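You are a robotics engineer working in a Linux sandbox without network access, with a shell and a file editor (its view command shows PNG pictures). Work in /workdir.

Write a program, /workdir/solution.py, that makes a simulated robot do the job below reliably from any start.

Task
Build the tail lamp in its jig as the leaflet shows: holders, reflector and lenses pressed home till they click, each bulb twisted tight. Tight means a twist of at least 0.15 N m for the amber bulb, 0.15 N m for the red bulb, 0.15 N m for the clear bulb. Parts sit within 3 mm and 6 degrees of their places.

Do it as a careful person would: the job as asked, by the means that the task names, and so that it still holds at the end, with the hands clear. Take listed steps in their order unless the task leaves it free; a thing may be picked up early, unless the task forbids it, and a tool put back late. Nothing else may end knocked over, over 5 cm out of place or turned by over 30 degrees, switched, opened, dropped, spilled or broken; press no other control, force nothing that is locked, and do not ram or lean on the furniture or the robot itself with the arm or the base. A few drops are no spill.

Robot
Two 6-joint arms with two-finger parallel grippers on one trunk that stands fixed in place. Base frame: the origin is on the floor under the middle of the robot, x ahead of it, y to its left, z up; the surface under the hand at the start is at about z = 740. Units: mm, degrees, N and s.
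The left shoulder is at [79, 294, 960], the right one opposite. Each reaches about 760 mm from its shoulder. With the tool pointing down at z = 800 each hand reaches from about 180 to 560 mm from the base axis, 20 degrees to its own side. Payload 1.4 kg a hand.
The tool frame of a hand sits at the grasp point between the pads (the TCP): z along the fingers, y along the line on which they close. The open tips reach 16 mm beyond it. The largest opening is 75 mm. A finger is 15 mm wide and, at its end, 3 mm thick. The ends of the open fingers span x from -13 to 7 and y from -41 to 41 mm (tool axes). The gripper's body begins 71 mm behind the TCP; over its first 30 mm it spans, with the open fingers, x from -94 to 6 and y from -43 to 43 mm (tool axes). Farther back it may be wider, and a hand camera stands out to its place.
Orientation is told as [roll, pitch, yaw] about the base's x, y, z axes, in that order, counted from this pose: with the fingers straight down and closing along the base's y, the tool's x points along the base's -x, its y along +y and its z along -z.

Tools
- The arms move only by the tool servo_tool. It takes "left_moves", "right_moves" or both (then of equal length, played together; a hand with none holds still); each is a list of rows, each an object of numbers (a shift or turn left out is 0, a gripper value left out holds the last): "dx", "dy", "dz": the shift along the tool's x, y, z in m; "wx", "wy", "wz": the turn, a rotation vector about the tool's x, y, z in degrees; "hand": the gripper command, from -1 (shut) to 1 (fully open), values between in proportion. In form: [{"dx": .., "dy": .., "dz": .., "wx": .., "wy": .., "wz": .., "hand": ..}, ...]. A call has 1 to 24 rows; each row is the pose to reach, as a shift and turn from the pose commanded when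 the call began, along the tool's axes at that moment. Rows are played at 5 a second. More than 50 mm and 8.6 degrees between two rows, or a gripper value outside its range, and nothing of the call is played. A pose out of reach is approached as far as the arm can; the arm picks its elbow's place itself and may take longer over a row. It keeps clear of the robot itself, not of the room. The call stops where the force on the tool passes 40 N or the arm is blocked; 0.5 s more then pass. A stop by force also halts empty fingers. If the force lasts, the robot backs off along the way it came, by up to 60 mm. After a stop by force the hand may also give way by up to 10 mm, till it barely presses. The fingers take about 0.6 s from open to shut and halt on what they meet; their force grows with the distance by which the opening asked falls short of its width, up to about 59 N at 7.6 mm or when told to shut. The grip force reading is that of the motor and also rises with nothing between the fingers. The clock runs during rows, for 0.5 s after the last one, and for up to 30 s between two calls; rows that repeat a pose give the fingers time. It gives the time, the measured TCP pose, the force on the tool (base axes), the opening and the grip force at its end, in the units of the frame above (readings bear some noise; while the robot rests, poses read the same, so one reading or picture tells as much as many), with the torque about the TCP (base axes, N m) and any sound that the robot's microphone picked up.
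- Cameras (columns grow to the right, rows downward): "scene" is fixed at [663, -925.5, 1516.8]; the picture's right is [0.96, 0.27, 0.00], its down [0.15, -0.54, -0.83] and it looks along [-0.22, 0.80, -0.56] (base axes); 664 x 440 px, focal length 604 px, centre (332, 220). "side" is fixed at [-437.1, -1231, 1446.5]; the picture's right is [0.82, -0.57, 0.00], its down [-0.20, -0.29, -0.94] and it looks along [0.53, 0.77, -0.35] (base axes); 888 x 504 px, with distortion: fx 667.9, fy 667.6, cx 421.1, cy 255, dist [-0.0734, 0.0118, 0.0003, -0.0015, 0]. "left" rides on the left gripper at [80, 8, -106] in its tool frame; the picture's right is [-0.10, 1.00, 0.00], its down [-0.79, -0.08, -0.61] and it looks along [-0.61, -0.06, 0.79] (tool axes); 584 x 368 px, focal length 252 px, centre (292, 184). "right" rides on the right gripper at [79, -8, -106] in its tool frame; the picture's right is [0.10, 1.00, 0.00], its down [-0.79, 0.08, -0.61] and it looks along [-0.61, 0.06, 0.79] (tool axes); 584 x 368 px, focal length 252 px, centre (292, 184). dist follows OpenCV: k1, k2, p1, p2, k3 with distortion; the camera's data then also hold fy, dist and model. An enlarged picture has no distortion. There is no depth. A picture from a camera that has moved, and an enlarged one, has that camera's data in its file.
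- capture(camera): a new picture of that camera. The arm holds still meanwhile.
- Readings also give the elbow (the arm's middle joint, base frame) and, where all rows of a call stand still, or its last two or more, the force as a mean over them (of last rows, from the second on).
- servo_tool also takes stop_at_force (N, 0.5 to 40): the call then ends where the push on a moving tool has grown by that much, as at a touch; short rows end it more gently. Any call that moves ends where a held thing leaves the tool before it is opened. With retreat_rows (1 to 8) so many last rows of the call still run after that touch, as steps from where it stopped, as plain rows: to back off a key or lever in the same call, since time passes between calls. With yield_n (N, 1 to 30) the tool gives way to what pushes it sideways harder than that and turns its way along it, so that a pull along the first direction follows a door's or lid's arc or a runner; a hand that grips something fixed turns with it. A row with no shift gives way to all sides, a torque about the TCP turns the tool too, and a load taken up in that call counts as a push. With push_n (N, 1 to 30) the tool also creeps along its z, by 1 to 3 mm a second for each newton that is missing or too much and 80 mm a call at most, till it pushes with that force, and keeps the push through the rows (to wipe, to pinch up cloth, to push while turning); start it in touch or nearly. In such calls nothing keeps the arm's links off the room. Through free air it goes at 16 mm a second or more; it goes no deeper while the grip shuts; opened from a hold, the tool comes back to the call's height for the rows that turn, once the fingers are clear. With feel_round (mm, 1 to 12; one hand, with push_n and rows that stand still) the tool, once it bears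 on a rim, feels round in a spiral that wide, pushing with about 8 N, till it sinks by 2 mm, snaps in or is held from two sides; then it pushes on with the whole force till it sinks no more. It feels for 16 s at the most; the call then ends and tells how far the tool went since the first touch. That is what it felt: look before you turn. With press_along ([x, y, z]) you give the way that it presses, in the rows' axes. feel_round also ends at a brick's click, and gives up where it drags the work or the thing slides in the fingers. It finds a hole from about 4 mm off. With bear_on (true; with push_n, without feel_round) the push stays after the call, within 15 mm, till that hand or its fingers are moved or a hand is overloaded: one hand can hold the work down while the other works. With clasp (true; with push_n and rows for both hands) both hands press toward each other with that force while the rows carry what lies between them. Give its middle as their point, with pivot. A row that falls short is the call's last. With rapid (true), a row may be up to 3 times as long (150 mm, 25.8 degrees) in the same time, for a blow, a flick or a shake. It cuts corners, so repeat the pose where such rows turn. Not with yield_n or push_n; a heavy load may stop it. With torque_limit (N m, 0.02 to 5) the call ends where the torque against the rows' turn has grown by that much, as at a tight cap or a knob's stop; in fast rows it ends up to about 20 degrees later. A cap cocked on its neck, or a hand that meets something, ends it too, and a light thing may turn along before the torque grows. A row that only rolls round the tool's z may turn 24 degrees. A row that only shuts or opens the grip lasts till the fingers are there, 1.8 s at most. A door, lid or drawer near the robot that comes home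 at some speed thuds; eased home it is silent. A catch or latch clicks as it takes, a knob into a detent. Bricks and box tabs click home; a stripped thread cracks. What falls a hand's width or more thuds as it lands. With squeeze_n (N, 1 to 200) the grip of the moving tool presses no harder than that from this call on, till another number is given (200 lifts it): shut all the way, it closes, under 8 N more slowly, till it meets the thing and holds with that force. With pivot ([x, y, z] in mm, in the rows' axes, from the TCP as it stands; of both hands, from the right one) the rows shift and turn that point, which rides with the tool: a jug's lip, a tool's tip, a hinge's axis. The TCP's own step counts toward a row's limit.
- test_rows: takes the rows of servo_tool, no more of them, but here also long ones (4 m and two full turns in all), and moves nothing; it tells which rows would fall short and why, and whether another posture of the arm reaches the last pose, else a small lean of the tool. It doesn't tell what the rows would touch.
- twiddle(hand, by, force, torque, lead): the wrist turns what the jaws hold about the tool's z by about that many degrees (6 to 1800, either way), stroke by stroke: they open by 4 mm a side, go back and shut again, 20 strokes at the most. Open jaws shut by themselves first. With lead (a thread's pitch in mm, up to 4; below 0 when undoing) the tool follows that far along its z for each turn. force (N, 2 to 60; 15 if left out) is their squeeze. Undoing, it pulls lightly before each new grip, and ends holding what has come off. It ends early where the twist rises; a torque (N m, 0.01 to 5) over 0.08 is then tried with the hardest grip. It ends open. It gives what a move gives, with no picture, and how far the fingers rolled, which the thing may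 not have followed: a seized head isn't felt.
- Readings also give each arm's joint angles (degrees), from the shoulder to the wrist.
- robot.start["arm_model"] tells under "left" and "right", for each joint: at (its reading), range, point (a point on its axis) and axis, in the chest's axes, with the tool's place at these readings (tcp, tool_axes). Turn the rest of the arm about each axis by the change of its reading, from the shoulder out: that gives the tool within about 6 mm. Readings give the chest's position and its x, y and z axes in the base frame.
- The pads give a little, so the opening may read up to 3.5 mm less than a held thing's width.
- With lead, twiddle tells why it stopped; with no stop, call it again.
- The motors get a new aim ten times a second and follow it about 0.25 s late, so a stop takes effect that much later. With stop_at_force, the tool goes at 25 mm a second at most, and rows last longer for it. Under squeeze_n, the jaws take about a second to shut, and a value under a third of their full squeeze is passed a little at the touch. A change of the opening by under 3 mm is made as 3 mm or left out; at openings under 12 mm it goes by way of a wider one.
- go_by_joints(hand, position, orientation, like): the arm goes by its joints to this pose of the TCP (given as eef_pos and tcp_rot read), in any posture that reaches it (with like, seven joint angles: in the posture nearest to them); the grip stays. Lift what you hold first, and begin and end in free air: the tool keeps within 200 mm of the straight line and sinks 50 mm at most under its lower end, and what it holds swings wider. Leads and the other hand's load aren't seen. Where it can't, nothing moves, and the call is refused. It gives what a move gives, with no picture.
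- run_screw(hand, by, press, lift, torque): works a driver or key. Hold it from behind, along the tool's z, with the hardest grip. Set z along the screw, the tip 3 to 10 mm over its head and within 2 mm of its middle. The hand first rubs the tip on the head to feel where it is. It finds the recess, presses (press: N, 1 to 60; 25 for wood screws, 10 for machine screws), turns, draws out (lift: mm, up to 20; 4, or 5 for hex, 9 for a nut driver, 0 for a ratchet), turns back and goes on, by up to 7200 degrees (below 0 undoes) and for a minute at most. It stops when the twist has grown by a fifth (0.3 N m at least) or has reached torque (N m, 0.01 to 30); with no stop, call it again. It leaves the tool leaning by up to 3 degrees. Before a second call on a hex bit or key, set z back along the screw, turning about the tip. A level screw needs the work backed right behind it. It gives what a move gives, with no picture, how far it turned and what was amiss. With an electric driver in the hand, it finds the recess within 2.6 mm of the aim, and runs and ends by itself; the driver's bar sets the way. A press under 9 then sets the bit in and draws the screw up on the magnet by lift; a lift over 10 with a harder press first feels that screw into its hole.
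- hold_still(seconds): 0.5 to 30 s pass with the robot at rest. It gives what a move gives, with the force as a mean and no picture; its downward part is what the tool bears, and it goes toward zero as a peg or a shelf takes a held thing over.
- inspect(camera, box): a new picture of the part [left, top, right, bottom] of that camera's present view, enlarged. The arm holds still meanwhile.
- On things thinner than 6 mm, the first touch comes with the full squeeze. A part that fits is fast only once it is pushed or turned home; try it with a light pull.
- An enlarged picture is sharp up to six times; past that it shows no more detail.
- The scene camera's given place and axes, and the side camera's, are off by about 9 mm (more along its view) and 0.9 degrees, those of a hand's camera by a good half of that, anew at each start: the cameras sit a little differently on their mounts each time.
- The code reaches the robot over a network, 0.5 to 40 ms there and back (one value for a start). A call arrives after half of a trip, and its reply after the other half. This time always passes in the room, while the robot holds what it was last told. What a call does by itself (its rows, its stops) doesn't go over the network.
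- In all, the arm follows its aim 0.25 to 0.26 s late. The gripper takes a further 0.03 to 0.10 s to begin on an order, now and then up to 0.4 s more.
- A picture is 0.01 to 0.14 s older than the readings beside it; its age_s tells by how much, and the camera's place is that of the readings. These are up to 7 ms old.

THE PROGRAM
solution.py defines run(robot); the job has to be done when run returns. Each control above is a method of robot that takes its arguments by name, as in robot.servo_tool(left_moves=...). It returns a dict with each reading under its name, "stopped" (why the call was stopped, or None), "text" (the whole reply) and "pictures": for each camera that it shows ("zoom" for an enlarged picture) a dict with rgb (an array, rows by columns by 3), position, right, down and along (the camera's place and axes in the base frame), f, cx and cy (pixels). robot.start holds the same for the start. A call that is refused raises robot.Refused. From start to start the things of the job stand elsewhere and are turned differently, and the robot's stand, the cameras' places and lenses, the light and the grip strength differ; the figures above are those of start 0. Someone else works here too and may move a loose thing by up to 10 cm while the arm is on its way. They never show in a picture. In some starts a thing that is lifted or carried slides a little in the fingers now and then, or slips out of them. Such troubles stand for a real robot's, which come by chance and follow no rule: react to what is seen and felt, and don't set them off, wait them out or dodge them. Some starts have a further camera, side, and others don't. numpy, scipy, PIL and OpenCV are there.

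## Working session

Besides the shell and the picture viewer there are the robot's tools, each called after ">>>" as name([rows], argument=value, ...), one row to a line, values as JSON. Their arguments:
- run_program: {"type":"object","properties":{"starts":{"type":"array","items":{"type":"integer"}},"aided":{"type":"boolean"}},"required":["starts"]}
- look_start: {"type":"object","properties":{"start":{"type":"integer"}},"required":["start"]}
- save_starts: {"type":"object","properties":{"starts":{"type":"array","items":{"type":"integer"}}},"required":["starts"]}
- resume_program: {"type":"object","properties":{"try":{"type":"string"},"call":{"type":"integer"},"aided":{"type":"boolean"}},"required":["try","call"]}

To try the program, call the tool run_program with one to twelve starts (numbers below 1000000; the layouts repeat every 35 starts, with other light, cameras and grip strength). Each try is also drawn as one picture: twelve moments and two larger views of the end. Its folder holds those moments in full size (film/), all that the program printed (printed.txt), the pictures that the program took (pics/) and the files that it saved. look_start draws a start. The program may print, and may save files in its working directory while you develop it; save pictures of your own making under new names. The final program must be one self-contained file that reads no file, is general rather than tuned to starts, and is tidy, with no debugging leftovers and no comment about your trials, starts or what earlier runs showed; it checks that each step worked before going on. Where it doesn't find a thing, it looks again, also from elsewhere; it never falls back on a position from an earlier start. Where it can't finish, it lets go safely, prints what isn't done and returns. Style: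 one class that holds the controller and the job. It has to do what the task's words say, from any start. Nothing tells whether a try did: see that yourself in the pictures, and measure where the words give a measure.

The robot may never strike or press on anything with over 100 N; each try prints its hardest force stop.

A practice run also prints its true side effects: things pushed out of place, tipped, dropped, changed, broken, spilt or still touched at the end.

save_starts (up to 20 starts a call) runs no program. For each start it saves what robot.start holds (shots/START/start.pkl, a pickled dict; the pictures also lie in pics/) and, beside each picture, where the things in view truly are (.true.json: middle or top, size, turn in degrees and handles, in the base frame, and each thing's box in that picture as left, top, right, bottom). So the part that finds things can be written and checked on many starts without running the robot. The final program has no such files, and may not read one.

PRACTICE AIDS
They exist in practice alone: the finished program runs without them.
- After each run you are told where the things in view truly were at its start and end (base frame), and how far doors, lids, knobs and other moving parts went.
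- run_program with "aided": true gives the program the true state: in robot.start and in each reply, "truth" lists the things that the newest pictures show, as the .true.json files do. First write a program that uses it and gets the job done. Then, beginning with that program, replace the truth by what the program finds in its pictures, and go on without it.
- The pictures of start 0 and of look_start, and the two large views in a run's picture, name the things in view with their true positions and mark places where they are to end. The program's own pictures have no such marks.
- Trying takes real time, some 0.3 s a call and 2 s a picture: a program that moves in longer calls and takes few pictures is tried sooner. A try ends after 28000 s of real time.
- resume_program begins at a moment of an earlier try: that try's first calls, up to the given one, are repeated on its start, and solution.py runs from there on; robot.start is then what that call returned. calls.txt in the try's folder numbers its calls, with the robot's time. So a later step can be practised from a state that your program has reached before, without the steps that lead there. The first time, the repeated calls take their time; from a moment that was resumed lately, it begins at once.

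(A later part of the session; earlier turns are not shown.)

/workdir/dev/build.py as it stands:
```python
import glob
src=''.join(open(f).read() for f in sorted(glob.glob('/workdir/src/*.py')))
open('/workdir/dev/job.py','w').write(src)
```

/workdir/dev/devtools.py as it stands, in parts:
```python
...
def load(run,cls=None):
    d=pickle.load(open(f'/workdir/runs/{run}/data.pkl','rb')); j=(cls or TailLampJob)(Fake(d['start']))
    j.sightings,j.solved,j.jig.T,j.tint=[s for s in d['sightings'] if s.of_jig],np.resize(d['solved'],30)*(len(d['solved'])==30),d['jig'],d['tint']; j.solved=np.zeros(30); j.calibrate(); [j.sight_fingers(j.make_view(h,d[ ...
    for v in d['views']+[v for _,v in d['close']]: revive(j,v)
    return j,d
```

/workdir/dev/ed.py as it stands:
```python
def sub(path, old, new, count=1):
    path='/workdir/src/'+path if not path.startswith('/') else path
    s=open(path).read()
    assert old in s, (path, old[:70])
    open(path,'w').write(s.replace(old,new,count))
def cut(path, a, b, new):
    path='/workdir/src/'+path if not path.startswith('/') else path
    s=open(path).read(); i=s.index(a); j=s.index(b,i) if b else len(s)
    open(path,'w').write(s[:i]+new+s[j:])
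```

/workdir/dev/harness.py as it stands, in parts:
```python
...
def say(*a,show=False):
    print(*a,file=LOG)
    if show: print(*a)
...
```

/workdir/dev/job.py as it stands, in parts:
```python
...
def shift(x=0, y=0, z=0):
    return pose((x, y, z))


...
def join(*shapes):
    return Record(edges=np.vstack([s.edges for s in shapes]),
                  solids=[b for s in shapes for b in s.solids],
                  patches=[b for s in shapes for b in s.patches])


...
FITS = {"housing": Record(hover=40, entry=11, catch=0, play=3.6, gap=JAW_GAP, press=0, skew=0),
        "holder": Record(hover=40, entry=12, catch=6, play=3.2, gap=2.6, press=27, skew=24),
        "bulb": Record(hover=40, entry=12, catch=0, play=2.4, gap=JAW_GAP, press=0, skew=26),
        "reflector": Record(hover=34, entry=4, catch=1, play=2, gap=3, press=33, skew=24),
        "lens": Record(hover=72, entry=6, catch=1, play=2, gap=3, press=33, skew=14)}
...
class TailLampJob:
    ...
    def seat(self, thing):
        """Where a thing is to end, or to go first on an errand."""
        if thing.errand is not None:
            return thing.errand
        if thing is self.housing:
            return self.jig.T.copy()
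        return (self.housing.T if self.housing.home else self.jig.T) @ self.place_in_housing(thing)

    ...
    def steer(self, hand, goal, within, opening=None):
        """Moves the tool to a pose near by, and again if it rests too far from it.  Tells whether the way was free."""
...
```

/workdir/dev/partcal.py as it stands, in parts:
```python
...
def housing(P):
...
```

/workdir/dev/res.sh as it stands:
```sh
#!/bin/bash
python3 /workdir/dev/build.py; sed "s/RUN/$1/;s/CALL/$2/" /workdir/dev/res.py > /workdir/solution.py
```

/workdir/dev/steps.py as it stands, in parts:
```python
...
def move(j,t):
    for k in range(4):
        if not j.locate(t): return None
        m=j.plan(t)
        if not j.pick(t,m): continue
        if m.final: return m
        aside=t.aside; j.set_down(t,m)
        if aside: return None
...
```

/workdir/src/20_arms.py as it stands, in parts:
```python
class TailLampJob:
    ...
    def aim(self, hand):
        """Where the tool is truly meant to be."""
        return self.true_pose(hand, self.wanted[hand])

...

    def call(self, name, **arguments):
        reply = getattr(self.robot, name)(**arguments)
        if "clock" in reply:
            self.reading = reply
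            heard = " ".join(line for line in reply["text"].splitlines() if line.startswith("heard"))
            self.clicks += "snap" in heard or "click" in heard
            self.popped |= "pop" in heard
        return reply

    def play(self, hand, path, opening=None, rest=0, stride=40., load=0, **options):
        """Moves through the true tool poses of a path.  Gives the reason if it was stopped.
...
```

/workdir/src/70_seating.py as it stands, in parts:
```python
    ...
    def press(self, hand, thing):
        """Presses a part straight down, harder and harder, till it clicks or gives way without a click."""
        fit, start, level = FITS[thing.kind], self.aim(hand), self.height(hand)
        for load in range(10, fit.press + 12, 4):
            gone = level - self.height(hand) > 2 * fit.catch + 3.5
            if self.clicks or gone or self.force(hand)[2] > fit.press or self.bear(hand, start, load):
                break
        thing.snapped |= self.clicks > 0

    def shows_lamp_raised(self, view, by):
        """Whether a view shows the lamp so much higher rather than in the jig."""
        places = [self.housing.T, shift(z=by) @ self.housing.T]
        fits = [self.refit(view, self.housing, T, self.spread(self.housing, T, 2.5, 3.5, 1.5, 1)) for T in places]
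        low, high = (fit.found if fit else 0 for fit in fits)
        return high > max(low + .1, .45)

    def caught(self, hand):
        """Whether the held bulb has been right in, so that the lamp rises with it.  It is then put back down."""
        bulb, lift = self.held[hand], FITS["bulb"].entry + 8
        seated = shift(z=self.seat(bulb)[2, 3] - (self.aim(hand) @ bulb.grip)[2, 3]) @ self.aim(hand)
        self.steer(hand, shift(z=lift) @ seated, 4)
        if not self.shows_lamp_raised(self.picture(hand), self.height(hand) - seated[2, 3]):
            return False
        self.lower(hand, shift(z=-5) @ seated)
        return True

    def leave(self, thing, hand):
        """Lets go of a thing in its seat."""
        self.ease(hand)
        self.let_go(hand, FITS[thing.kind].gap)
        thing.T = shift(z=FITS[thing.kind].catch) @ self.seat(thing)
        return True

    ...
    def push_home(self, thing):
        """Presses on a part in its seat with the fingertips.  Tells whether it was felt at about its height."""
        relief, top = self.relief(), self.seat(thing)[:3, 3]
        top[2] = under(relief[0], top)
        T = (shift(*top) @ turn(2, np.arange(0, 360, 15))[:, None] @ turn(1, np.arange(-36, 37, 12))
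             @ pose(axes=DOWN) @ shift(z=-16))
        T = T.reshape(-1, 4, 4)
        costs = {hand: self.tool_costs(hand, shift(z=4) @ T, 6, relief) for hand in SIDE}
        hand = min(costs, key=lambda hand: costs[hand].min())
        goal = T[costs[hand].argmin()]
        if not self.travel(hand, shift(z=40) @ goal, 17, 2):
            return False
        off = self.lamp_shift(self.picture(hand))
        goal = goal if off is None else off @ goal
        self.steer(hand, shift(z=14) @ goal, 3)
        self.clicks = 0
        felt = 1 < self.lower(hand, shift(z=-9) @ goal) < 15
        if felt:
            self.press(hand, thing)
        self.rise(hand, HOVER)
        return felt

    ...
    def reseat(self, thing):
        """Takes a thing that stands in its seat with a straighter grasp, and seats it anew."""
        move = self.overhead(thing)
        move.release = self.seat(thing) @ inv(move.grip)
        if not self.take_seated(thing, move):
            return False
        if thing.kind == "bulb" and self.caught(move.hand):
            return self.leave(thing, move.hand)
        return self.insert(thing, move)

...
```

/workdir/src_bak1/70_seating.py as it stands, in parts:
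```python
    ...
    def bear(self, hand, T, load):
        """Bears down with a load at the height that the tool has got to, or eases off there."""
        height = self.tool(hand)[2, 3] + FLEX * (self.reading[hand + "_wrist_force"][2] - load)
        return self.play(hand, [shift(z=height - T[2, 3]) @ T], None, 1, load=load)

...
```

```bash
cd /workdir/dev; python3 - <<'EOF'
from ed import sub
sub('20_arms.py', '''    def call(self, name, **arguments):
        reply = getattr(self.robot, name)(**arguments)
        if "clock" in reply:
            self.reading = reply
            heard = " ".join(line for line in reply["text"].splitlines() if line.startswith("heard"))
            self.clicks += "snap" in heard or "click" in heard
            self.popped |= "pop" in heard
        return reply
''', '''    def call(self, name, **arguments):
        """Calls the robot, keeps its readings and counts the catches that took, less those that let go."""
        reply = getattr(self.robot, name)(**arguments)
        if "clock" in reply:
            self.reading = reply
        heard = " ".join(line for line in reply["text"].splitlines() if line.startswith("heard"))
        self.clicks += heard.count("snap") + heard.count("click") - heard.count("pop")
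        self.popped |= "pop" in heard
        return reply
''')
sub('70_seating.py', '''        """Presses a part straight down, harder and harder, till it clicks or gives way without a click."""
''', '''        """Presses a part straight down, harder and harder, till it clicks or gives way without a click.

        A click may still come, or be told, while the load is being taken off."""
''')
sub('70_seating.py', '''                break
        thing.snapped |= self.clicks > 0
''', '''                break
        if self.clicks < 1:
            self.bear(hand, start, 0)
        thing.snapped |= self.clicks > 0
''')
sub('70_seating.py', '''        """Whether the held bulb has been right in, so that the lamp rises with it.  It is then put back down."""
        bulb, lift = self.held[hand], FITS["bulb"].entry + 8
        seated = shift(z=self.seat(bulb)[2, 3] - (self.aim(hand) @ bulb.grip)[2, 3]) @ self.aim(hand)
        self.steer(hand, shift(z=lift) @ seated, 4)
''', '''        """Whether the held part has been right in, so that the lamp rises with it.  It is then put back down."""
        part = self.held[hand]
        seated = shift(z=self.seat(part)[2, 3] - (self.aim(hand) @ part.grip)[2, 3]) @ self.aim(hand)
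        self.steer(hand, shift(z=FITS[part.kind].entry + 8) @ seated, 4)
''')
sub('70_seating.py', '''        """Takes a thing that stands in its seat with a straighter grasp, and seats it anew."""
''', '''        """Takes a thing that stands in its seat with a straighter grasp, and seats it anew unless it is fast."""
''')
sub('70_seating.py', '''        if thing.kind == "bulb" and self.caught(move.hand):
            return self.leave(thing, move.hand)
''', '''        if self.caught(move.hand):
            thing.snapped = thing.kind != "bulb"
            return self.leave(thing, move.hand)
''')
sub('70_seating.py', '''        if felt:
            self.press(hand, thing)
''', '''        if felt or self.clicks:
            self.press(hand, thing)
''')
EOF
cd /workdir; grep -h "heard" runs/0[4-7]*/log.txt | grep -o "heard.*" | cut -c1-60 | sed 's/ | .*//' | sort | uniq -c; dev/res.sh 071_start1018 630; sed -n 628,632p runs/071_start1018/calls.txt
```

```text
      5 heard: pop
    582 heard: snap
      1 heard: thud
628 840.1 s test_rows
629 842.6 s servo_tool
630 842.6 s inspect
631 843.2 s test_rows
632 844.4 s servo_tool
```

>>> resume_program(try="071_start1018", call=630, aided=true)

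```text
start 1018: the program ran to its end; ended at 1568 s after 544 calls; force stops 3, the hardest at 40 N; side effects: none; picture: runs/072_start1018/film.png
truly, at the start (base frame, mm): tail lamp housing middle [339.0, 69.0, 752.0], turned 99.0 degrees; green bulb holder middle [273.0, -183.0, 755.0], turned 47.0 degrees; blue bulb holder middle [486.0, -95.0, 763.0], turned -174.0 degrees; yellow bulb holder middle [307.0, -372.0, 755.0], turned -9.0 degrees; amber bulb middle [619.0, -267.0, 751.0], turned -56.0 degrees; red bulb middle [631.0, -166.0, 751.0], turned 61.0 degrees; clear bulb middle [472.0, -195.0, 751.0], turned -104.0 degrees; red reflector middle [343.0, -143.0, 747.0], turned -104.0 degrees; amber lens middle [606.0, 172.0, 768.0], turned 12.0 degrees; red lens middle [702.0, 230.0, 768.0], turned 128.0 degrees; clear lens middle [412.0, 293.0, 768.0], turned 43.0 degrees; orange lead middle [327.0, -555.0, 743.0]; white lead middle [415.0, -555.0, 743.0]; orange plug middle [306.0, -653.0, 747.0], turned -180.0 degrees; orange plug middle [348.0, -653.0, 747.0], turned 180.0 degrees; bulb board middle [447.0, -313.0, 751.0], turned -78.0 degrees
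truly, at the end (base frame, mm): tail lamp housing middle [500.0, 0.0, 760.0], turned -90.0 degrees; green bulb holder middle [500.0, 86.0, 769.0], turned -37.0 degrees; blue bulb holder middle [500.0, 24.0, 769.0], turned -40.0 degrees; yellow bulb holder middle [500.0, -38.0, 769.0], turned -47.0 degrees; amber bulb middle [500.0, 86.0, 792.0], turned 66.0 degrees; red bulb middle [500.0, 24.0, 792.0], turned 41.0 degrees; clear bulb middle [500.0, -38.0, 792.0], turned 40.0 degrees; red reflector middle [500.0, -94.0, 773.0], turned -90.0 degrees; amber lens middle [500.0, 86.0, 795.0], turned 1.0 degrees; red lens middle [500.0, 24.0, 795.0], turned 0.0 degrees; clear lens middle [500.0, -38.0, 795.0], turned 0.0 degrees; bulb board middle [447.0, -313.0, 751.0], turned -78.0 degrees; orange lead middle [327.0, -555.0, 743.0]; white lead middle [415.0, -555.0, 743.0]; orange plug middle [306.0, -653.0, 747.0], turned -180.0 degrees; green lead middle [503.0, -555.0, 743.0]
The tail lamp is built.
```

```bash
cd /workdir; cp dev/fallback_070.py solution.py; grep "^= " runs/072_start1018/log.txt | grep -v "sight_seated\|left_standing\|overhead\|clear_jig" | cut -c1-60 | tr '\n' ';' | cut -c1-2600; echo; grep -B7 "^= caught" runs/072_start1018/log.txt | cut -c1-150 | head -60
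```

```text
= push_home red lens -> True #647 t864;= caught  -> False #657 t878;= insert red lens -> False #665 t896;= reseat red lens -> False #665 t896;= install red lens -> False #665 t896;= set_down red lens -> None #675 t912;= set_down red lens -> None #684 t922;= check_housing  -> False #693 t933;= search housing -> True #715 t952;= locate housing -> True #720 t963;= pick housing -> True #727 t977;= insert housing -> True #742 t999;= check_housing  -> True #745 t1004;= install housing -> True #745 t1004;= search red lens -> True #767 t1024;= search red lens -> True #791 t1049;= locate red lens -> False #802 t1064;= install red lens -> False #802 t1064;= check_housing  -> True #805 t1068;= push_home red lens -> True #823 t1090;= caught  -> False #835 t1108;= insert red lens -> False #842 t1123;= reseat red lens -> False #842 t1123;= install red lens -> False #842 t1123;= set_down red lens -> None #851 t1138;= set_down red lens -> None #861 t1152;= check_housing  -> False #870 t1162;= search housing -> True #906 t1193;= locate housing -> True #909 t1202;= pick housing -> True #916 t1217;= insert housing -> True #927 t1234;= check_housing  -> False #936 t1245;= install housing -> False #936 t1245;= search housing -> True #958 t1273;= locate housing -> True #963 t1282;= pick housing -> True #972 t1297;= insert housing -> True #982 t1313;= check_housing  -> True #985 t1318;= install housing -> True #985 t1318;= search red lens -> True #1007 t1342;= search red lens -> True #1031 t1367;= locate red lens -> False #1041 t1380;= install red lens -> False #1041 t1380;= check_housing  -> True #1044 t1384;= push_home red lens -> True #1062 t1406;= caught  -> True #1075 t1425;= reseat red lens -> True #1078 t1427;= check_housing  -> True #1081 t1430;= install red lens -> True #1081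 t1430;= locate clear lens -> True #1086 t1437;= pick clear lens -> True #1093 t1447;= insert clear lens -> True #1167 t1558;= check_housing  -> True #1170 t1562;= install clear lens -> True #1170 t1562;

  #653 t873 r2 stop12 at[501.5  22.2 838.2] F[ 4.   2.2 -0.3] M-0.03 w66.5 g0 stops so far: 1, the hardest at 40 N
  #654 t875 r7 stop10 at[502.1  22.3 808.6] F[-1.5 -0.1  0.6] M-0.01 w66.5 g0 stops so far: 1, the hardest at 40 N
 lower left-0.3 None
  #655 t876 r1 sque16.0 at[501.   23.1 808.1] F[1.3 0.  5.2] M0.01 w55.7 g14 stops so far: 1, the hardest at 40 N
  #656 t878 r3 stop12 at[500.   22.  821.5] F[-2.1 -1.3 -4.1] M-0.02 w55.7 g14 stops so far: 1, the hardest at 40 N
 refit housing q0.65 found0.73 col0.89 n209 d[-0.5 -1.9 13.2] rot[-0.1  0.7  0.5] #657 true[498.0, -1.0, 772.0] tilt1 mine[499.6  -0.9 772.7]
 refit housing q0.68 found0.76 col0.89 n212 d[-0.5 -2.   1.5] rot[-0.1  0.6  0.5] #657 true[498.0, -1.0, 772.0] tilt1 mine[499.6  -1.  772.8]
= caught  -> False #657 t878
--
 lower left2.9 None
  #831 t1104 r2 stop12 at[499.8  20.6 808.1] F[ 1.6  1.7 -0.2] M0.02 w66.5 g0 stops so far: 2, the hardest at 40 N
  #832 t1105 r2 stop12 at[501.7  20.7 810.6] F[-2.  -1.6 -0.1] M0.06 w66.5 g0 stops so far: 2, the hardest at 40 N
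  #833 t1106 r1 sque16.0 at[501.6  20.4 810.7] F[-1.7  0.1  0.3] M0.03 w55.7 g15 stops so far: 2, the hardest at 40 N
  #834 t1108 r2 stop12 at[500.6  19.4 824.1] F[-1.1 -0.7 -3.1] M0.03 w55.7 g15 stops so far: 2, the hardest at 40 N
 refit housing q0.67 found0.75 col0.90 n191 d[ 0.2 -3.5 13. ] rot[-0.4  0.8 -0.1] #835 true[497.0, -2.0, 772.0] tilt1 mine[500.1  -2.5 772.5]
 refit housing q0.68 found0.75 col0.90 n204 d[-0.  -2.8 -1. ] rot[-0.5  0.9 -0.1] #835 true[497.0, -2.0, 772.0] tilt1 mine[499.9  -1.9 772. ]
= caught  -> False #835 t1108
--
  #1071 t1420 r1 sque16.0 at[500.4  21.2 810.1] F[-2.1 -1.  -0.8] M0.02 w55.7 g14 stops so far: 3, the hardest at 40 N
  #1072 t1422 r2 stop12 at[499.2  19.5 820.5] F[ 1.3  0.4 -2.5] M0.0 w55.7 g14 stops so far: 3, the hardest at 40 N
  #1073 t1423 r2 stop12 at[501.   21.1 825.2] F[-3.5 -1.7 -2.9] M0.01 w55.7 g14 stops so far: 3, the hardest at 40 N
 refit housing q0.30 found0.38 col0.79 n248 d[1.9 3.  7.8] rot[-0.6 -1.3 -0.7] #1074 true[499.0, 0.0, 775.0] tilt1 mine[501.8   4.1 767.3]
 refit housing q0.68 found0.76 col0.88 n229 d[ 1.1 -1.3  0. ] rot[-0.2  0.5  0.6] #1074 true[499.0, 0.0, 775.0] tilt1 mine[501.   -0.2 774.9]
  #1075 t1425 r6 stop10 at[501.1  21.  809. ] F[-1.4 -1.   6. ] M0.0 w55.7 g14 stops so far: 3, the hardest at 40 N
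 lower left5.3 red lens
= caught  -> True #1075 t1425
```

```bash
cd /workdir/dev; python3 - <<'EOF'
from ed import sub
sub('70_seating.py', '''        low, high = (fit.found if fit else 0 for fit in fits)
        return high > max(low + .1, .45)
''', '''        half_way = self.housing.T[2, 3] + max(by / 2, 6)
        low, high = (max((fit.found for fit in fits if fit and (fit.T[2, 3] > half_way) == raised), default=0)
                     for raised in (False, True))
        return high > max(low + .1, .45)
''')
EOF
cd /workdir; sed -n '/= pick clear lens/,/= insert clear lens/p' runs/072_start1018/log.txt | grep -v "^ refit\|stop12" | sed 's/stops so far.*//' | cut -c1-110; grep "plan clear lens" runs/072_start1018/log.txt; echo; for f in runs/0[4-7]*/log.txt; do grep -B4 "^= caught" $f | grep "refit housing\|^= caught" | awk '{ if ($1=="=") print s, $4; else { match($0,/found[0-9.]+/); a=substr($0,RSTART+5,RLENGTH-5); match($0,/ d\[[^]]*\]/); split(substr($0,RSTART+3,RLENGTH-4),d," "); s=(n%2?s" | ":"") a" dz"d[3]; n++ } }'; done | sort -k6 | awk '{print}' | tr '\n' ';' | cut -c1-3500
```

```text
= pick clear lens -> True #1093 t1447
  #1095 t1453 l24  at[506.1 -17.4 883.4] F[-2.6  2.6 -0.8] M0.04 w55.7 g15 
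  #1096 t1456 l14  at[495.7 -29.9 875.6] F[ 2.1 -1.5 -0.1] M0.0 w55.7 g14 
  #1097 t1457 l1 sque50.0 at[499.  -31.7 881. ] F[-2.   1.6 -1.4] M0.02 w55.2 g48 
 lineup clear lens est[-5.5  7.1 71.3] tilt1 err[1.4 2.1 0.1] ttilt0 #1098
 lineup clear lens est[-0.4 -4.7  8.2] tilt2 err[-0.5  0.3  1. ] ttilt2 #1106
  #1109 t1480 l4 stop10 at[505.3 -34.1 816.6] F[-3.4  2.7  0.6] M0.04 w55.2 g49 
  #1110 t1482 l4 stop10 at[507.2 -35.8 817. ] F[-0.5  0.8 -0.5] M0.0 w55.2 g49 
 lower left12.0 clear lens
 lineup clear lens est[ 0.6  2.1 11.7] tilt1 err[ 0.5  0.1 -0.5] ttilt0 #1112
  #1115 t1488 l4 stop10 at[499.3 -33.3 810.4] F[-0.1  0.5  3.6] M-0.01 w55.2 g48 
  #1116 t1488 l2 stop10 at[499.  -32.9 808.8] F[-1.5  2.   8.9] M-0.02 w55.2 g48 
 lower left4.2 clear lens
  #1117 t1490 l2  at[498.5 -32.5 808.2] F[ 2.5 -1.4 10. ] M0.03 w55.2 g48 
  #1118 t1490 l2  at[498.1 -32.1 806.2] F[-2.   1.3 16.3] M0.0 w55.2 g49 
  #1119 t1491 l2  at[497.7 -31.3 804.3] F[-0.5  0.8 23.6] M0.04 w55.2 g49 
  #1120 t1492 l2  at[496.6 -29.6 802.2] F[ 0.7  0.9 26.3] M-0.05 w55.2 g48 
  #1121 t1493 l2  at[494.8 -29.2 796.5] F[-1.7  1.1 27.6] M0.01 w55.2 g48 
  #1122 t1494 l2  at[498.8 -33.6 807.2] F[-4.1  4.7 11.2] M0.01 w55.2 g49 
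 lineup clear lens est[-1.4  0.2  9.2] tilt0 err[-0.5 -0.8 -1. ] ttilt2 #1124
  #1126 t1499 l4 stop10 at[500.7 -34.1 816.6] F[-2.3  2.3  0.2] M0.02 w55.2 g48 
  #1127 t1500 l4 stop10 at[502.9 -35.  818.3] F[-2.6  1.7 -1.7] M0.03 w55.2 g48 
 lower left11.4 clear lens
 lineup clear lens est[ 2.2  3.1 13.3] tilt3 err[ 0.1  0.1 -0.9] ttilt3 #1129
  #1132 t1505 l4 stop10 at[499.2 -36.4 815.6] F[-2.5  2.1 -0.3] M0.01 w55.2 g49 
  #1133 t1507 l4 stop10 at[499.  -36.3 815.7] F[-3.1  1.8  0.1] M-0.01 w55.2 g48 
 lower left10.4 clear lens
 lineup clear lens est[-0.8 -0.9 14.3] tilt3 err[0.1 1.1 1.1] ttilt2 #1135
  #1138 t1513 l4 stop10 at[505.7 -38.8 818.7] F[-2.8  2.2 -0.2] M-0.03 w55.2 g49 
  #1139 t1514 l5 stop10 at[505.2 -37.7 817.4] F[-3.7  2.8 -0.8] M-0.01 w55.2 g49 
 lower left12.7 clear lens
 lineup clear lens est[0.6 1.5 8.2] tilt5 err[-0.5 -0.5 -1. ] ttilt3 #1141
  #1142 t1521 l24  at[499.4 -34.2 867.8] F[-0.4  1.   0.6] M-0.03 w55.2 g49 
  #1143 t1524 l12  at[497.6 -33.2 868.9] F[-2.5  2.  -2.4] M-0.05 w55.2 g48 
 lineup clear lens est[-1.7 -3.1 10.8] tilt4 err[ 0.2 -0.1 -0.4] ttilt4 #1147
  #1149 t1540 l4 stop10 at[499.6 -30.7 809.3] F[-0.3 -0.6  5.7] M-0.04 w55.2 g49 
 lower left5.1 clear lens
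  #1150 t1541 l2  at[498.6 -30.1 809.5] F[-2.4  1.   3.6] M0.02 w55.2 g48 
  #1151 t1542 l2  at[498.1 -29.9 807.5] F[ 1.7 -1.2 14. ] M0.01 w55.2 g48 
  #1152 t1543 l2  at[498.  -28.4 806. ] F[ 1.7 -1.  19.2] M-0.02 w55.2 g48 
  #1153 t1544 l2  at[497.5 -27.2 803.7] F[ 0.1  0.3 22.9] M-0.03 w55.2 g48 
  #1154 t1545 l2  at[495.6 -26.8 800.1] F[ 0.3 -0.1 28.3] M-0.04 w55.2 g48 
  #1155 t1546 l2  at[499.6 -30.7 810.1] F[-3.4  2.3  0.4] M0.05 w55.2 g49 
 lineup clear lens est[ 1.2  1.1 13.7] tilt1 err[ 0.1  1.1 -1.5] ttilt2 #1157
  #1159 t1550 l4 stop10 at[500.3 -31.7 810.7] F[-4.2  2.1 -0.7] M-0.02 w55.2 g49 
  #1160 t1551 l2 stop10 at[500.3 -31.3 809.8] F[ 2.3 -0.5  7.1] M-0.03 w55.2 g49 
 lower left4.6 clear lens
  #1161 t1552 l2  at[500.2 -29.3 808.2] F[-1.8 -0.2  6. ] M0.05 w55.2 g48 
  #1162 t1553 l2  at[499.4 -28.7 805.6] F[-1.1  1.6 19.5] M-0.02 w55.2 g48 
  #1163 t1554 l2  at[497.1 -29.  803. ] F[ 0.6  0.7 23.6] M-0.04 w55.2 g49 
  #1164 t1555 l2  at[497.  -29.3 800.2] F[ 0.5  0.3 26.4] M-0.09 w55.2 g49 heard: snap | 
  #1165 t1556 l2  at[500.5 -32.5 807.7] F[-2.9  2.3  0.3] M0.03 w55.2 g48 
  #1166 t1557 l1 sque200 at[501.2 -29.8 804.7] F[-1.7  1.7 -0.3] M0.01 w62.1 g0 
  #1167 t1558 l2  at[501.8 -30.  847.5] F[ 2.1 -2.   0.1] M0.05 w62.1 g0 
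= insert clear lens -> True #1167 t1558
 plan clear lens left lean-24 cost4.0 final=True skew0 to[500.2 -32.6 810. ]
 plan clear lens left lean-24 cost4.0 final=True skew0 to[500.2 -32.6 810. ]

0.71 dz-3.6 True;0.73 dz2.3 True;0.74 dz2.1 True;0.54 dz0.7 | 0.28 dz1.4 False;0.66 dz2.3 | 0.44 dz-4.8 False;0.68 dz0.2 | 0.30 dz4.4 False;0.69 dz1.1 | 0.33 dz6.5 False;0.69 dz2.4 | 0.38 dz1. False;0.70 dz-0.7 | 0.48 dz-6.5 False;0.71 dz0.2 | 0.32 dz6.2 False;0.71 dz0.3 | 0.23 dz1.7 False;0.71 dz0.4 | 0.30 dz-9.7 False;0.73 dz0.5 | 0.25 dz-0.7 False;0.73 dz13.2 | 0.76 dz1.5 False;0.75 dz-0.3 | 0.46 dz1.5 False;0.75 dz0.2 | 0.25 dz3.4 False;0.75 dz13. | 0.75 dz-1. False;0.76 dz-0.9 | 0.32 dz0.6 False;0.77 dz1.5 | 0.51 dz-6.1 False;0.79 dz-2.8 | 0.32 dz0.9 False;0.79 dz1.4 | 0.31 dz-1.3 False;0.79 dz3.4 | 0.77 dz-12.4 False;0.81 dz1.6 | 0.75 dz-15.3 False;0.82 dz1.9 | 0.38 dz-12.2 False;0.84 dz-0.4 | 0.34 dz1.5 False;0.84 dz-2.1 | 0.33 dz-3.6 False;0.38 dz7.8 | 0.76 dz0. True;
```

```bash
cd /workdir; sed -n '/^  #1098\|#1098$/,/^  #1149/p' runs/072_start1018/log.txt | grep -v "^ refit" | sed 's/stops so far: [0-9], the hardest at 40 N//; s/stopped in row/ROW/; s/(left hand)://' | cut -c1-120
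```

```text
 lineup clear lens est[-5.5  7.1 71.3] tilt1 err[1.4 2.1 0.1] ttilt0 #1098
  #1099 t1462 l20 stop12 at[499.1 -34.7 874. ] F[-8.3  5.5 -3. ] M0.03 w55.2 g49 
  #1100 t1464 l2 stop12 at[502.4 -38.  880.7] F[-8.7  5.  -2.7] M0.03 w55.2 g49 
  #1101 t1469 l24 stop12 at[507.  -41.8 869.5] F[ 2.8 -2.  -0.6] M0.03 w55.2 g49 
  #1102 t1473 l14 stop12 at[509.4 -42.9 826.3] F[ 1.3 -0.5 -0.2] M0.05 w55.2 g49 
  #1103 t1474 l2 stop12 at[502.9 -37.4 818.1] F[ 3.3 -1.8 -0.7] M0.0 w55.2 g49 
  #1104 t1475 l2 stop12 at[506.4 -39.  828.1] F[ 3.4 -2.1  0.1] M0.01 w55.2 g48 
  #1105 t1476 l2 stop12 at[502.2 -37.1 817. ] F[ 2.4 -1.   1.7] M0.03 w55.2 g49 
 lineup clear lens est[-0.4 -4.7  8.2] tilt2 err[-0.5  0.3  1. ] ttilt2 #1106
  #1107 t1478 l2 stop12 at[504.7 -33.8 820.1] F[ 3.9 -2.  -1. ] M-0.03 w55.2 g49 
  #1108 t1479 l2 stop12 at[501.6 -31.9 817.6] F[ 1.4 -0.8  0.1] M-0.02 w55.2 g48 
  #1109 t1480 l4 stop10 at[505.3 -34.1 816.6] F[-3.4  2.7  0.6] M0.04 w55.2 g49  | ROW 4  FORCE
  #1110 t1482 l4 stop10 at[507.2 -35.8 817. ] F[-0.5  0.8 -0.5] M0.0 w55.2 g49  | ROW 3  FORCE
 lower left12.0 clear lens
  #1111 t1483 l2 stop12 at[501.1 -32.5 821.7] F[-2.   1.7 -1. ] M0.0 w55.2 g49 
 lineup clear lens est[ 0.6  2.1 11.7] tilt1 err[ 0.5  0.1 -0.5] ttilt0 #1112
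  #1113 t1485 l8 stop12 at[500.4 -32.  813.9] F[ 3.6 -1.5 -0.7] M-0.03 w55.2 g48 
  #1114 t1486 l2 stop12 at[499.6 -34.8 818.9] F[-2.3  1.7 -0.4] M-0.04 w55.2 g49 
  #1115 t1488 l4 stop10 at[499.3 -33.3 810.4] F[-0.1  0.5  3.6] M-0.01 w55.2 g48  | ROW 4  FORCE
  #1116 t1488 l2 stop10 at[499.  -32.9 808.8] F[-1.5  2.   8.9] M-0.02 w55.2 g48 
 lower left4.2 clear lens
  #1117 t1490 l2  at[498.5 -32.5 808.2] F[ 2.5 -1.4 10. ] M0.03 w55.2 g48 
  #1118 t1490 l2  at[498.1 -32.1 806.2] F[-2.   1.3 16.3] M0.0 w55.2 g49 
  #1119 t1491 l2  at[497.7 -31.3 804.3] F[-0.5  0.8 23.6] M0.04 w55.2 g49 
  #1120 t1492 l2  at[496.6 -29.6 802.2] F[ 0.7  0.9 26.3] M-0.05 w55.2 g48 
  #1121 t1493 l2  at[494.8 -29.2 796.5] F[-1.7  1.1 27.6] M0.01 w55.2 g48 
  #1122 t1494 l2  at[498.8 -33.6 807.2] F[-4.1  4.7 11.2] M0.01 w55.2 g49 
  #1123 t1496 l3 stop12 at[499.2 -33.4 820. ] F[ 0.3  0.2 -1. ] M0.02 w55.2 g49 
 lineup clear lens est[-1.4  0.2  9.2] tilt0 err[-0.5 -0.8 -1. ] ttilt2 #1124
  #1125 t1497 l2 stop12 at[500.7 -31.6 818.6] F[ 3.6 -1.4 -0.6] M0.01 w55.2 g49 
  #1126 t1499 l4 stop10 at[500.7 -34.1 816.6] F[-2.3  2.3  0.2] M0.02 w55.2 g48  | ROW 4  FORCE
  #1127 t1500 l4 stop10 at[502.9 -35.  818.3] F[-2.6  1.7 -1.7] M0.03 w55.2 g48  | ROW 3  FORCE
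 lower left11.4 clear lens
  #1128 t1501 l2 stop12 at[501.3 -30.9 822.5] F[-1.5 -0.1  0. ] M0.02 w55.2 g49 
 lineup clear lens est[ 2.2  3.1 13.3] tilt3 err[ 0.1  0.1 -0.9] ttilt3 #1129
  #1130 t1503 l2 stop12 at[498.  -35.3 813.6] F[-3.2  2.2 -0.6] M-0.04 w55.2 g48 
  #1131 t1504 l2 stop12 at[500.1 -36.4 818.7] F[-1.5  1.  -0.7] M0.0 w55.2 g49 
  #1132 t1505 l4 stop10 at[499.2 -36.4 815.6] F[-2.5  2.1 -0.3] M0.01 w55.2 g49  | ROW 4  FORCE
  #1133 t1507 l4 stop10 at[499.  -36.3 815.7] F[-3.1  1.8  0.1] M-0.01 w55.2 g48  | ROW 4  FORCE
 lower left10.4 clear lens
  #1134 t1508 l2 stop12 at[499.6 -35.4 822.7] F[-2.4  1.7 -0.9] M0.0 w55.2 g48 
 lineup clear lens est[-0.8 -0.9 14.3] tilt3 err[0.1 1.1 1.1] ttilt2 #1135
  #1136 t1511 l7 stop12 at[501.1 -33.6 815.3] F[-3.5  1.1  0.5] M-0.03 w55.2 g49 
  #1137 t1512 l2 stop12 at[503.2 -36.1 816.8] F[-3.   2.6  0.1] M0.0 w55.2 g49 
  #1138 t1513 l4 stop10 at[505.7 -38.8 818.7] F[-2.8  2.2 -0.2] M-0.03 w55.2 g49  | ROW 3  FORCE
  #1139 t1514 l5 stop10 at[505.2 -37.7 817.4] F[-3.7  2.8 -0.8] M-0.01 w55.2 g49  | ROW 4  FORCE
 lower left12.7 clear lens
  #1140 t1515 l2 stop12 at[500.4 -34.3 818.4] F[ 1.3 -0.6 -0.8] M-0.03 w55.2 g48 
 lineup clear lens est[0.6 1.5 8.2] tilt5 err[-0.5 -0.5 -1. ] ttilt3 #1141
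  #1142 t1521 l24  at[499.4 -34.2 867.8] F[-0.4  1.   0.6] M-0.03 w55.2 g49 
  #1143 t1524 l12  at[497.6 -33.2 868.9] F[-2.5  2.  -2.4] M-0.05 w55.2 g48 
  #1144 t1530 l24 stop12 at[500.  -33.3 881.7] F[ 1.8 -1.7  1.4] M0.0 w55.2 g49 
  #1145 t1533 l13 stop12 at[500.5 -33.6 880.2] F[ 3.  -2.3  0.2] M0.01 w55.2 g48 
  #1146 t1537 l11 stop12 at[499.5 -33.  819.5] F[-2.8  0.9  0.5] M0.03 w55.2 g49 
 lineup clear lens est[-1.7 -3.1 10.8] tilt4 err[ 0.2 -0.1 -0.4] ttilt4 #1147
  #1148 t1539 l2 stop12 at[498.7 -30.7 819. ] F[-3.2  1.8 -0.4] M0.01 w55.2 g48 
  #1149 t1540 l4 stop10 at[499.6 -30.7 809.3] F[-0.3 -0.6  5.7] M-0.04 w55.2 g49 
```

```bash
cd /workdir; cat > dev/elbow.py <<'EOF'
import glob,re,pickle,os,sys,numpy as np
rows=[]
for d in sorted(glob.glob('/workdir/runs/0[4-9]*')):
    if not os.path.isdir(d+'/cases') or not os.path.exists(d+'/log.txt') or d.split('/')[-1][:3]<sys.argv[1]: continue
    cases={int(os.path.basename(f)[:4]):f for f in glob.glob(d+'/cases/*g.pkl')}
    ups=[];lows=0;plan=None;pop=0
    for l in open(d+'/log.txt'):
        if l.startswith(' plan'): plan=l.split()
        if l.startswith(' lineup') and '#' in l: ups.append(int(l.split('#')[-1]))
        if l.startswith(' lower') and ups: lows+=1
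        if 'heard: pop' in l: pop=1
        if l.startswith('= insert'):
            c=[k for k in cases if ups and k<=ups[-1]]
            if c:
                q=pickle.load(open(cases[max(c)],'rb'))
                name=l[9:].split(' ->')[0]
                rows.append((name.split()[-1],q['view']['joints'][2]+q['joint_offset'][q['view']['hand']][2],lows,'True' in l,q['lean'],pop,d.split('/')[-1],name,q['view']['hand'],q['view']['joints']))
            ups=[];lows=0;pop=0
pickle.dump(rows,open('/tmp/elbow.pkl','wb'))
for kind in ('housing','holder','bulb','reflector','lens'):
    print(kind)
    for lo,hi in ((0,32),(32,38),(38,45),(45,55),(55,70),(70,200)):
        r=[x for x in rows if x[0]==kind and lo<=x[1]<hi]
        if r: print(f'  q3 {lo}-{hi}: n{len(r)} mean tries {np.mean([x[2] for x in r]):.2f} >2: {np.mean([x[2]>2 for x in r]):.2f} fail {np.mean([not x[3] for x in r]):.2f} pops {sum(x[5] for x in r)}')
for kind in ('holder','bulb','reflector','lens'):
    print(kind,'by lean')
    for lo,hi in ((-200,-40),(-40,-30),(-30,-18),(-18,-6),(-6,6),(6,18),(18,200)):
        r=[x for x in rows if x[0]==kind and lo<=x[4]<hi]
        if r: print(f'  lean {lo}..{hi}: n{len(r)} mean tries {np.mean([x[2] for x in r]):.2f} >2: {np.mean([x[2]>2 for x in r]):.2f} fail {np.mean([not x[3] for x in r]):.2f} pops {sum(x[5] for x in r)}')
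EOF
python3 dev/elbow.py 044
```

```text
housing
  q3 38-45: n3 mean tries 1.33 >2: 0.00 fail 0.00 pops 1
  q3 45-55: n29 mean tries 1.07 >2: 0.00 fail 0.00 pops 0
  q3 55-70: n23 mean tries 1.09 >2: 0.00 fail 0.00 pops 0
  q3 70-200: n18 mean tries 1.00 >2: 0.00 fail 0.00 pops 0
holder
  q3 32-38: n4 mean tries 2.25 >2: 0.25 fail 0.00 pops 0
  q3 38-45: n7 mean tries 1.00 >2: 0.00 fail 0.00 pops 0
  q3 45-55: n67 mean tries 1.09 >2: 0.00 fail 0.00 pops 0
  q3 55-70: n58 mean tries 1.12 >2: 0.02 fail 0.00 pops 0
  q3 70-200: n45 mean tries 1.07 >2: 0.00 fail 0.00 pops 0
bulb
  q3 38-45: n4 mean tries 1.00 >2: 0.00 fail 0.25 pops 0
  q3 45-55: n15 mean tries 1.00 >2: 0.00 fail 0.13 pops 0
  q3 55-70: n23 mean tries 1.00 >2: 0.00 fail 0.09 pops 0
  q3 70-200: n168 mean tries 1.02 >2: 0.00 fail 0.12 pops 0
reflector
  q3 38-45: n6 mean tries 2.67 >2: 0.33 fail 0.00 pops 0
  q3 45-55: n7 mean tries 1.29 >2: 0.00 fail 0.00 pops 0
  q3 55-70: n13 mean tries 2.54 >2: 0.38 fail 0.08 pops 0
  q3 70-200: n36 mean tries 1.44 >2: 0.08 fail 0.03 pops 0
lens
  q3 0-32: n1 mean tries 0.00 >2: 0.00 fail 1.00 pops 0
  q3 32-38: n2 mean tries 1.00 >2: 0.00 fail 0.00 pops 0
  q3 38-45: n9 mean tries 1.00 >2: 0.00 fail 0.00 pops 0
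  q3 45-55: n37 mean tries 1.38 >2: 0.08 fail 0.03 pops 1
  q3 55-70: n65 mean tries 1.26 >2: 0.08 fail 0.05 pops 2
  q3 70-200: n83 mean tries 1.02 >2: 0.01 fail 0.11 pops 0
holder by lean
  lean -200..-40: n19 mean tries 1.21 >2: 0.00 fail 0.00 pops 0
  lean -40..-30: n9 mean tries 1.22 >2: 0.00 fail 0.00 pops 0
  lean -30..-18: n30 mean tries 1.10 >2: 0.00 fail 0.00 pops 0
  lean -18..-6: n16 mean tries 1.50 >2: 0.06 fail 0.00 pops 0
  lean -6..6: n66 mean tries 1.02 >2: 0.00 fail 0.00 pops 0
  lean 6..18: n29 mean tries 1.00 >2: 0.00 fail 0.00 pops 0
  lean 18..200: n12 mean tries 1.25 >2: 0.08 fail 0.00 pops 0
bulb by lean
  lean -200..-40: n174 mean tries 1.02 >2: 0.00 fail 0.13 pops 0
  lean 6..18: n2 mean tries 1.00 >2: 0.00 fail 0.50 pops 0
  lean 18..200: n34 mean tries 1.00 >2: 0.00 fail 0.09 pops 0
reflector by lean
  lean -40..-30: n11 mean tries 2.00 >2: 0.18 fail 0.18 pops 0
  lean -30..-18: n18 mean tries 1.72 >2: 0.17 fail 0.00 pops 0
  lean -18..-6: n12 mean tries 1.42 >2: 0.08 fail 0.00 pops 0
  lean -6..6: n17 mean tries 2.06 >2: 0.24 fail 0.00 pops 0
  lean 6..18: n2 mean tries 1.00 >2: 0.00 fail 0.00 pops 0
  lean 18..200: n2 mean tries 1.50 >2: 0.00 fail 0.00 pops 0
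lens by lean
  lean -200..-40: n4 mean tries 1.75 >2: 0.25 fail 0.50 pops 0
  lean -40..-30: n25 mean tries 1.28 >2: 0.08 fail 0.08 pops 1
  lean -30..-18: n39 mean tries 1.28 >2: 0.03 fail 0.03 pops 1
  lean -18..-6: n48 mean tries 1.15 >2: 0.04 fail 0.04 pops 1
  lean -6..6: n52 mean tries 1.13 >2: 0.04 fail 0.00 pops 0
  lean 6..18: n19 mean tries 0.63 >2: 0.00 fail 0.37 pops 0
  lean 18..200: n10 mean tries 1.40 >2: 0.10 fail 0.00 pops 0
```

```bash
cd /workdir; python3 - <<'EOF'
import pickle,numpy as np
np.set_printoptions(precision=0,suppress=True)
rows=pickle.load(open('/tmp/elbow.pkl','rb'))
for x in rows:
    if x[2]>2: print(x[6],x[7],x[8],'lean',x[4],'tries',x[2],x[3],x[9])
for kind in ('holder','reflector','lens'):
  print(kind,'by |q5-90|, q4')
  for j,f,bins in ((4,lambda q:abs(q-90),(0,5,10,20,30,90)),(3,lambda q:q,(-90,0,20,40,60,75,90)),(5,lambda q:abs(q),(0,30,60,90,120))):
    print('  j',j+1,' '.join(f"[{lo},{hi}) n{len(r)} {np.mean([x[2] for x in r]):.2f}" for lo,hi in zip(bins,bins[1:]) for r in [[x for x in rows if x[0]==kind and x[2]>0 and lo<=f(x[9][j])<hi]] if r))
EOF
ls runs | wc -l; ls -d runs/*/cases | wc -l; ls runs/072_start1018/cases | tail -3
```

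```text
044_start58 red lens left lean -36 tries 3 True [ 23.  62.  48.  52.  55. -63.]
044_start58 clear lens right lean 24 tries 4 True [ 18.  64.  49.  60.  69. 112.]
044_start63 blue holder left lean 36 tries 4 True [  42.   63.   60.   44.  122. -112.]
054_start2101 clear lens left lean -12 tries 3 True [ 29.  57.  55.  61.  78. -61.]
054_start2107 reflector right lean -24 tries 4 True [ 25.  52.  69.  50.  75. -62.]
064_start2118 reflector left lean 0 tries 6 True [ 37.  58.  60.  63.  90. -54.]
064_start2124 reflector left lean -24 tries 3 True [ 24.  66.  42.  59.  69. -62.]
064_start2126 reflector left lean 0 tries 4 True [ 36.  54.  66.  58.  87. -53.]
067_start2128 reflector right lean -24 tries 3 True [ 25.  52.  70.  33. 100.  21.]
067_start2129 reflector right lean -36 tries 7 True [ 35.  68.  41.  53.  64. -47.]
067_start2131 reflector right lean 0 tries 3 True [ 33.  45.  82.  47.  88. -53.]
067_start2132 reflector right lean -36 tries 7 True [ 16.  58.  60.  49.  57. -72.]
067_start2134 red lens left lean 0 tries 3 True [ 34.  49.  70.  59.  87. -56.]
068_start3013 reflector right lean -12 tries 3 True [ 26.  50.  72.  48.  79. -56.]
068_start3014 reflector right lean 0 tries 4 True [ 14.  51.  73.  58.  88. 101.]
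068_start3017 clear lens left lean -36 tries 4 True [ 32.  57.  58.  44.  60. -53.]
071_start1018 red lens left lean -48 tries 4 False [ 23.  45.  86.  21.  47. -61.]
071_start3022 red lens left lean -12 tries 3 True [ 36.  50.  67.  54.  78. -51.]
071_start3023 yellow holder left lean -18 tries 6 True [ 26.  68.  38.  54.  84. -15.]
071_start3023 amber lens left lean 0 tries 4 True [  8.  55.  61.  61.  90. 100.]
072_start1018 clear lens left lean -24 tries 7 True [ 36.  60.  48.  52.  70. -56.]
holder by |q5-90|, q4
  j 5 [0,5) n89 1.06 [5,10) n35 1.20 [10,20) n30 1.03 [20,30) n9 1.22 [30,90) n18 1.33
  j 4 [-90,0) n4 1.25 [0,20) n4 1.25 [20,40) n25 1.20 [40,60) n82 1.16 [60,75) n66 1.02
  j 6 [0,30) n46 1.28 [30,60) n26 1.08 [60,90) n48 1.06 [90,120) n61 1.05
reflector by |q5-90|, q4
  j 5 [0,5) n17 2.06 [5,10) n4 2.00 [10,20) n22 1.41 [20,30) n14 1.86 [30,90) n3 3.33
  j 4 [0,20) n2 1.00 [20,40) n14 1.50 [40,60) n39 1.92 [60,75) n5 2.40
  j 6 [0,30) n5 1.80 [30,60) n30 1.77 [60,90) n19 1.95 [90,120) n6 1.83
lens by |q5-90|, q4
  j 5 [0,5) n51 1.14 [5,10) n12 1.00 [10,20) n56 1.27 [20,30) n40 1.18 [30,90) n28 1.46
  j 4 [20,40) n16 1.25 [40,60) n119 1.25 [60,75) n52 1.15
  j 6 [0,30) n2 1.00 [30,60) n71 1.28 [60,90) n77 1.19 [90,120) n37 1.19
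206
123
1141g.pkl
1147g.pkl
1157g.pkl
```

```bash
cd /workdir; python3 dev/build.py; cat > dev/pulltest.py <<'EOF'
import sys
sys.path.insert(0,'/workdir/dev')
from harness import *
class T(Dev):
    """First insertion of each clicking part: every other one is left unpressed; all are then taken for unsnapped."""
    n=0
    def insert(s,thing,move):
        first=FITS[thing.kind].press and not hasattr(thing,'tested')
        if not first: return super().insert(thing,move)
        s.n+=1; s.skip=(s.n+int(abs(s.jig.T[1,3])/50+.5))%2==0
        r=super().insert(thing,move); s.skip=False
        if r:
            thing.tested=True; say(f'TEST {thing.name} really_snapped={s.clicks>0}'); thing.snapped=False; s.nopush=True
        return r
    def press(s,hand,thing):
        if getattr(s,'skip',False): thing.snapped=True
        else: super().press(hand,thing)
    def push_home(s,thing):
        if getattr(s,'nopush',False): s.nopush=False; return True
        return super().push_home(thing)
def run(robot):
    T(robot).run()
EOF
cp dev/pulltest.py solution.py
```

```text
(no output)
```

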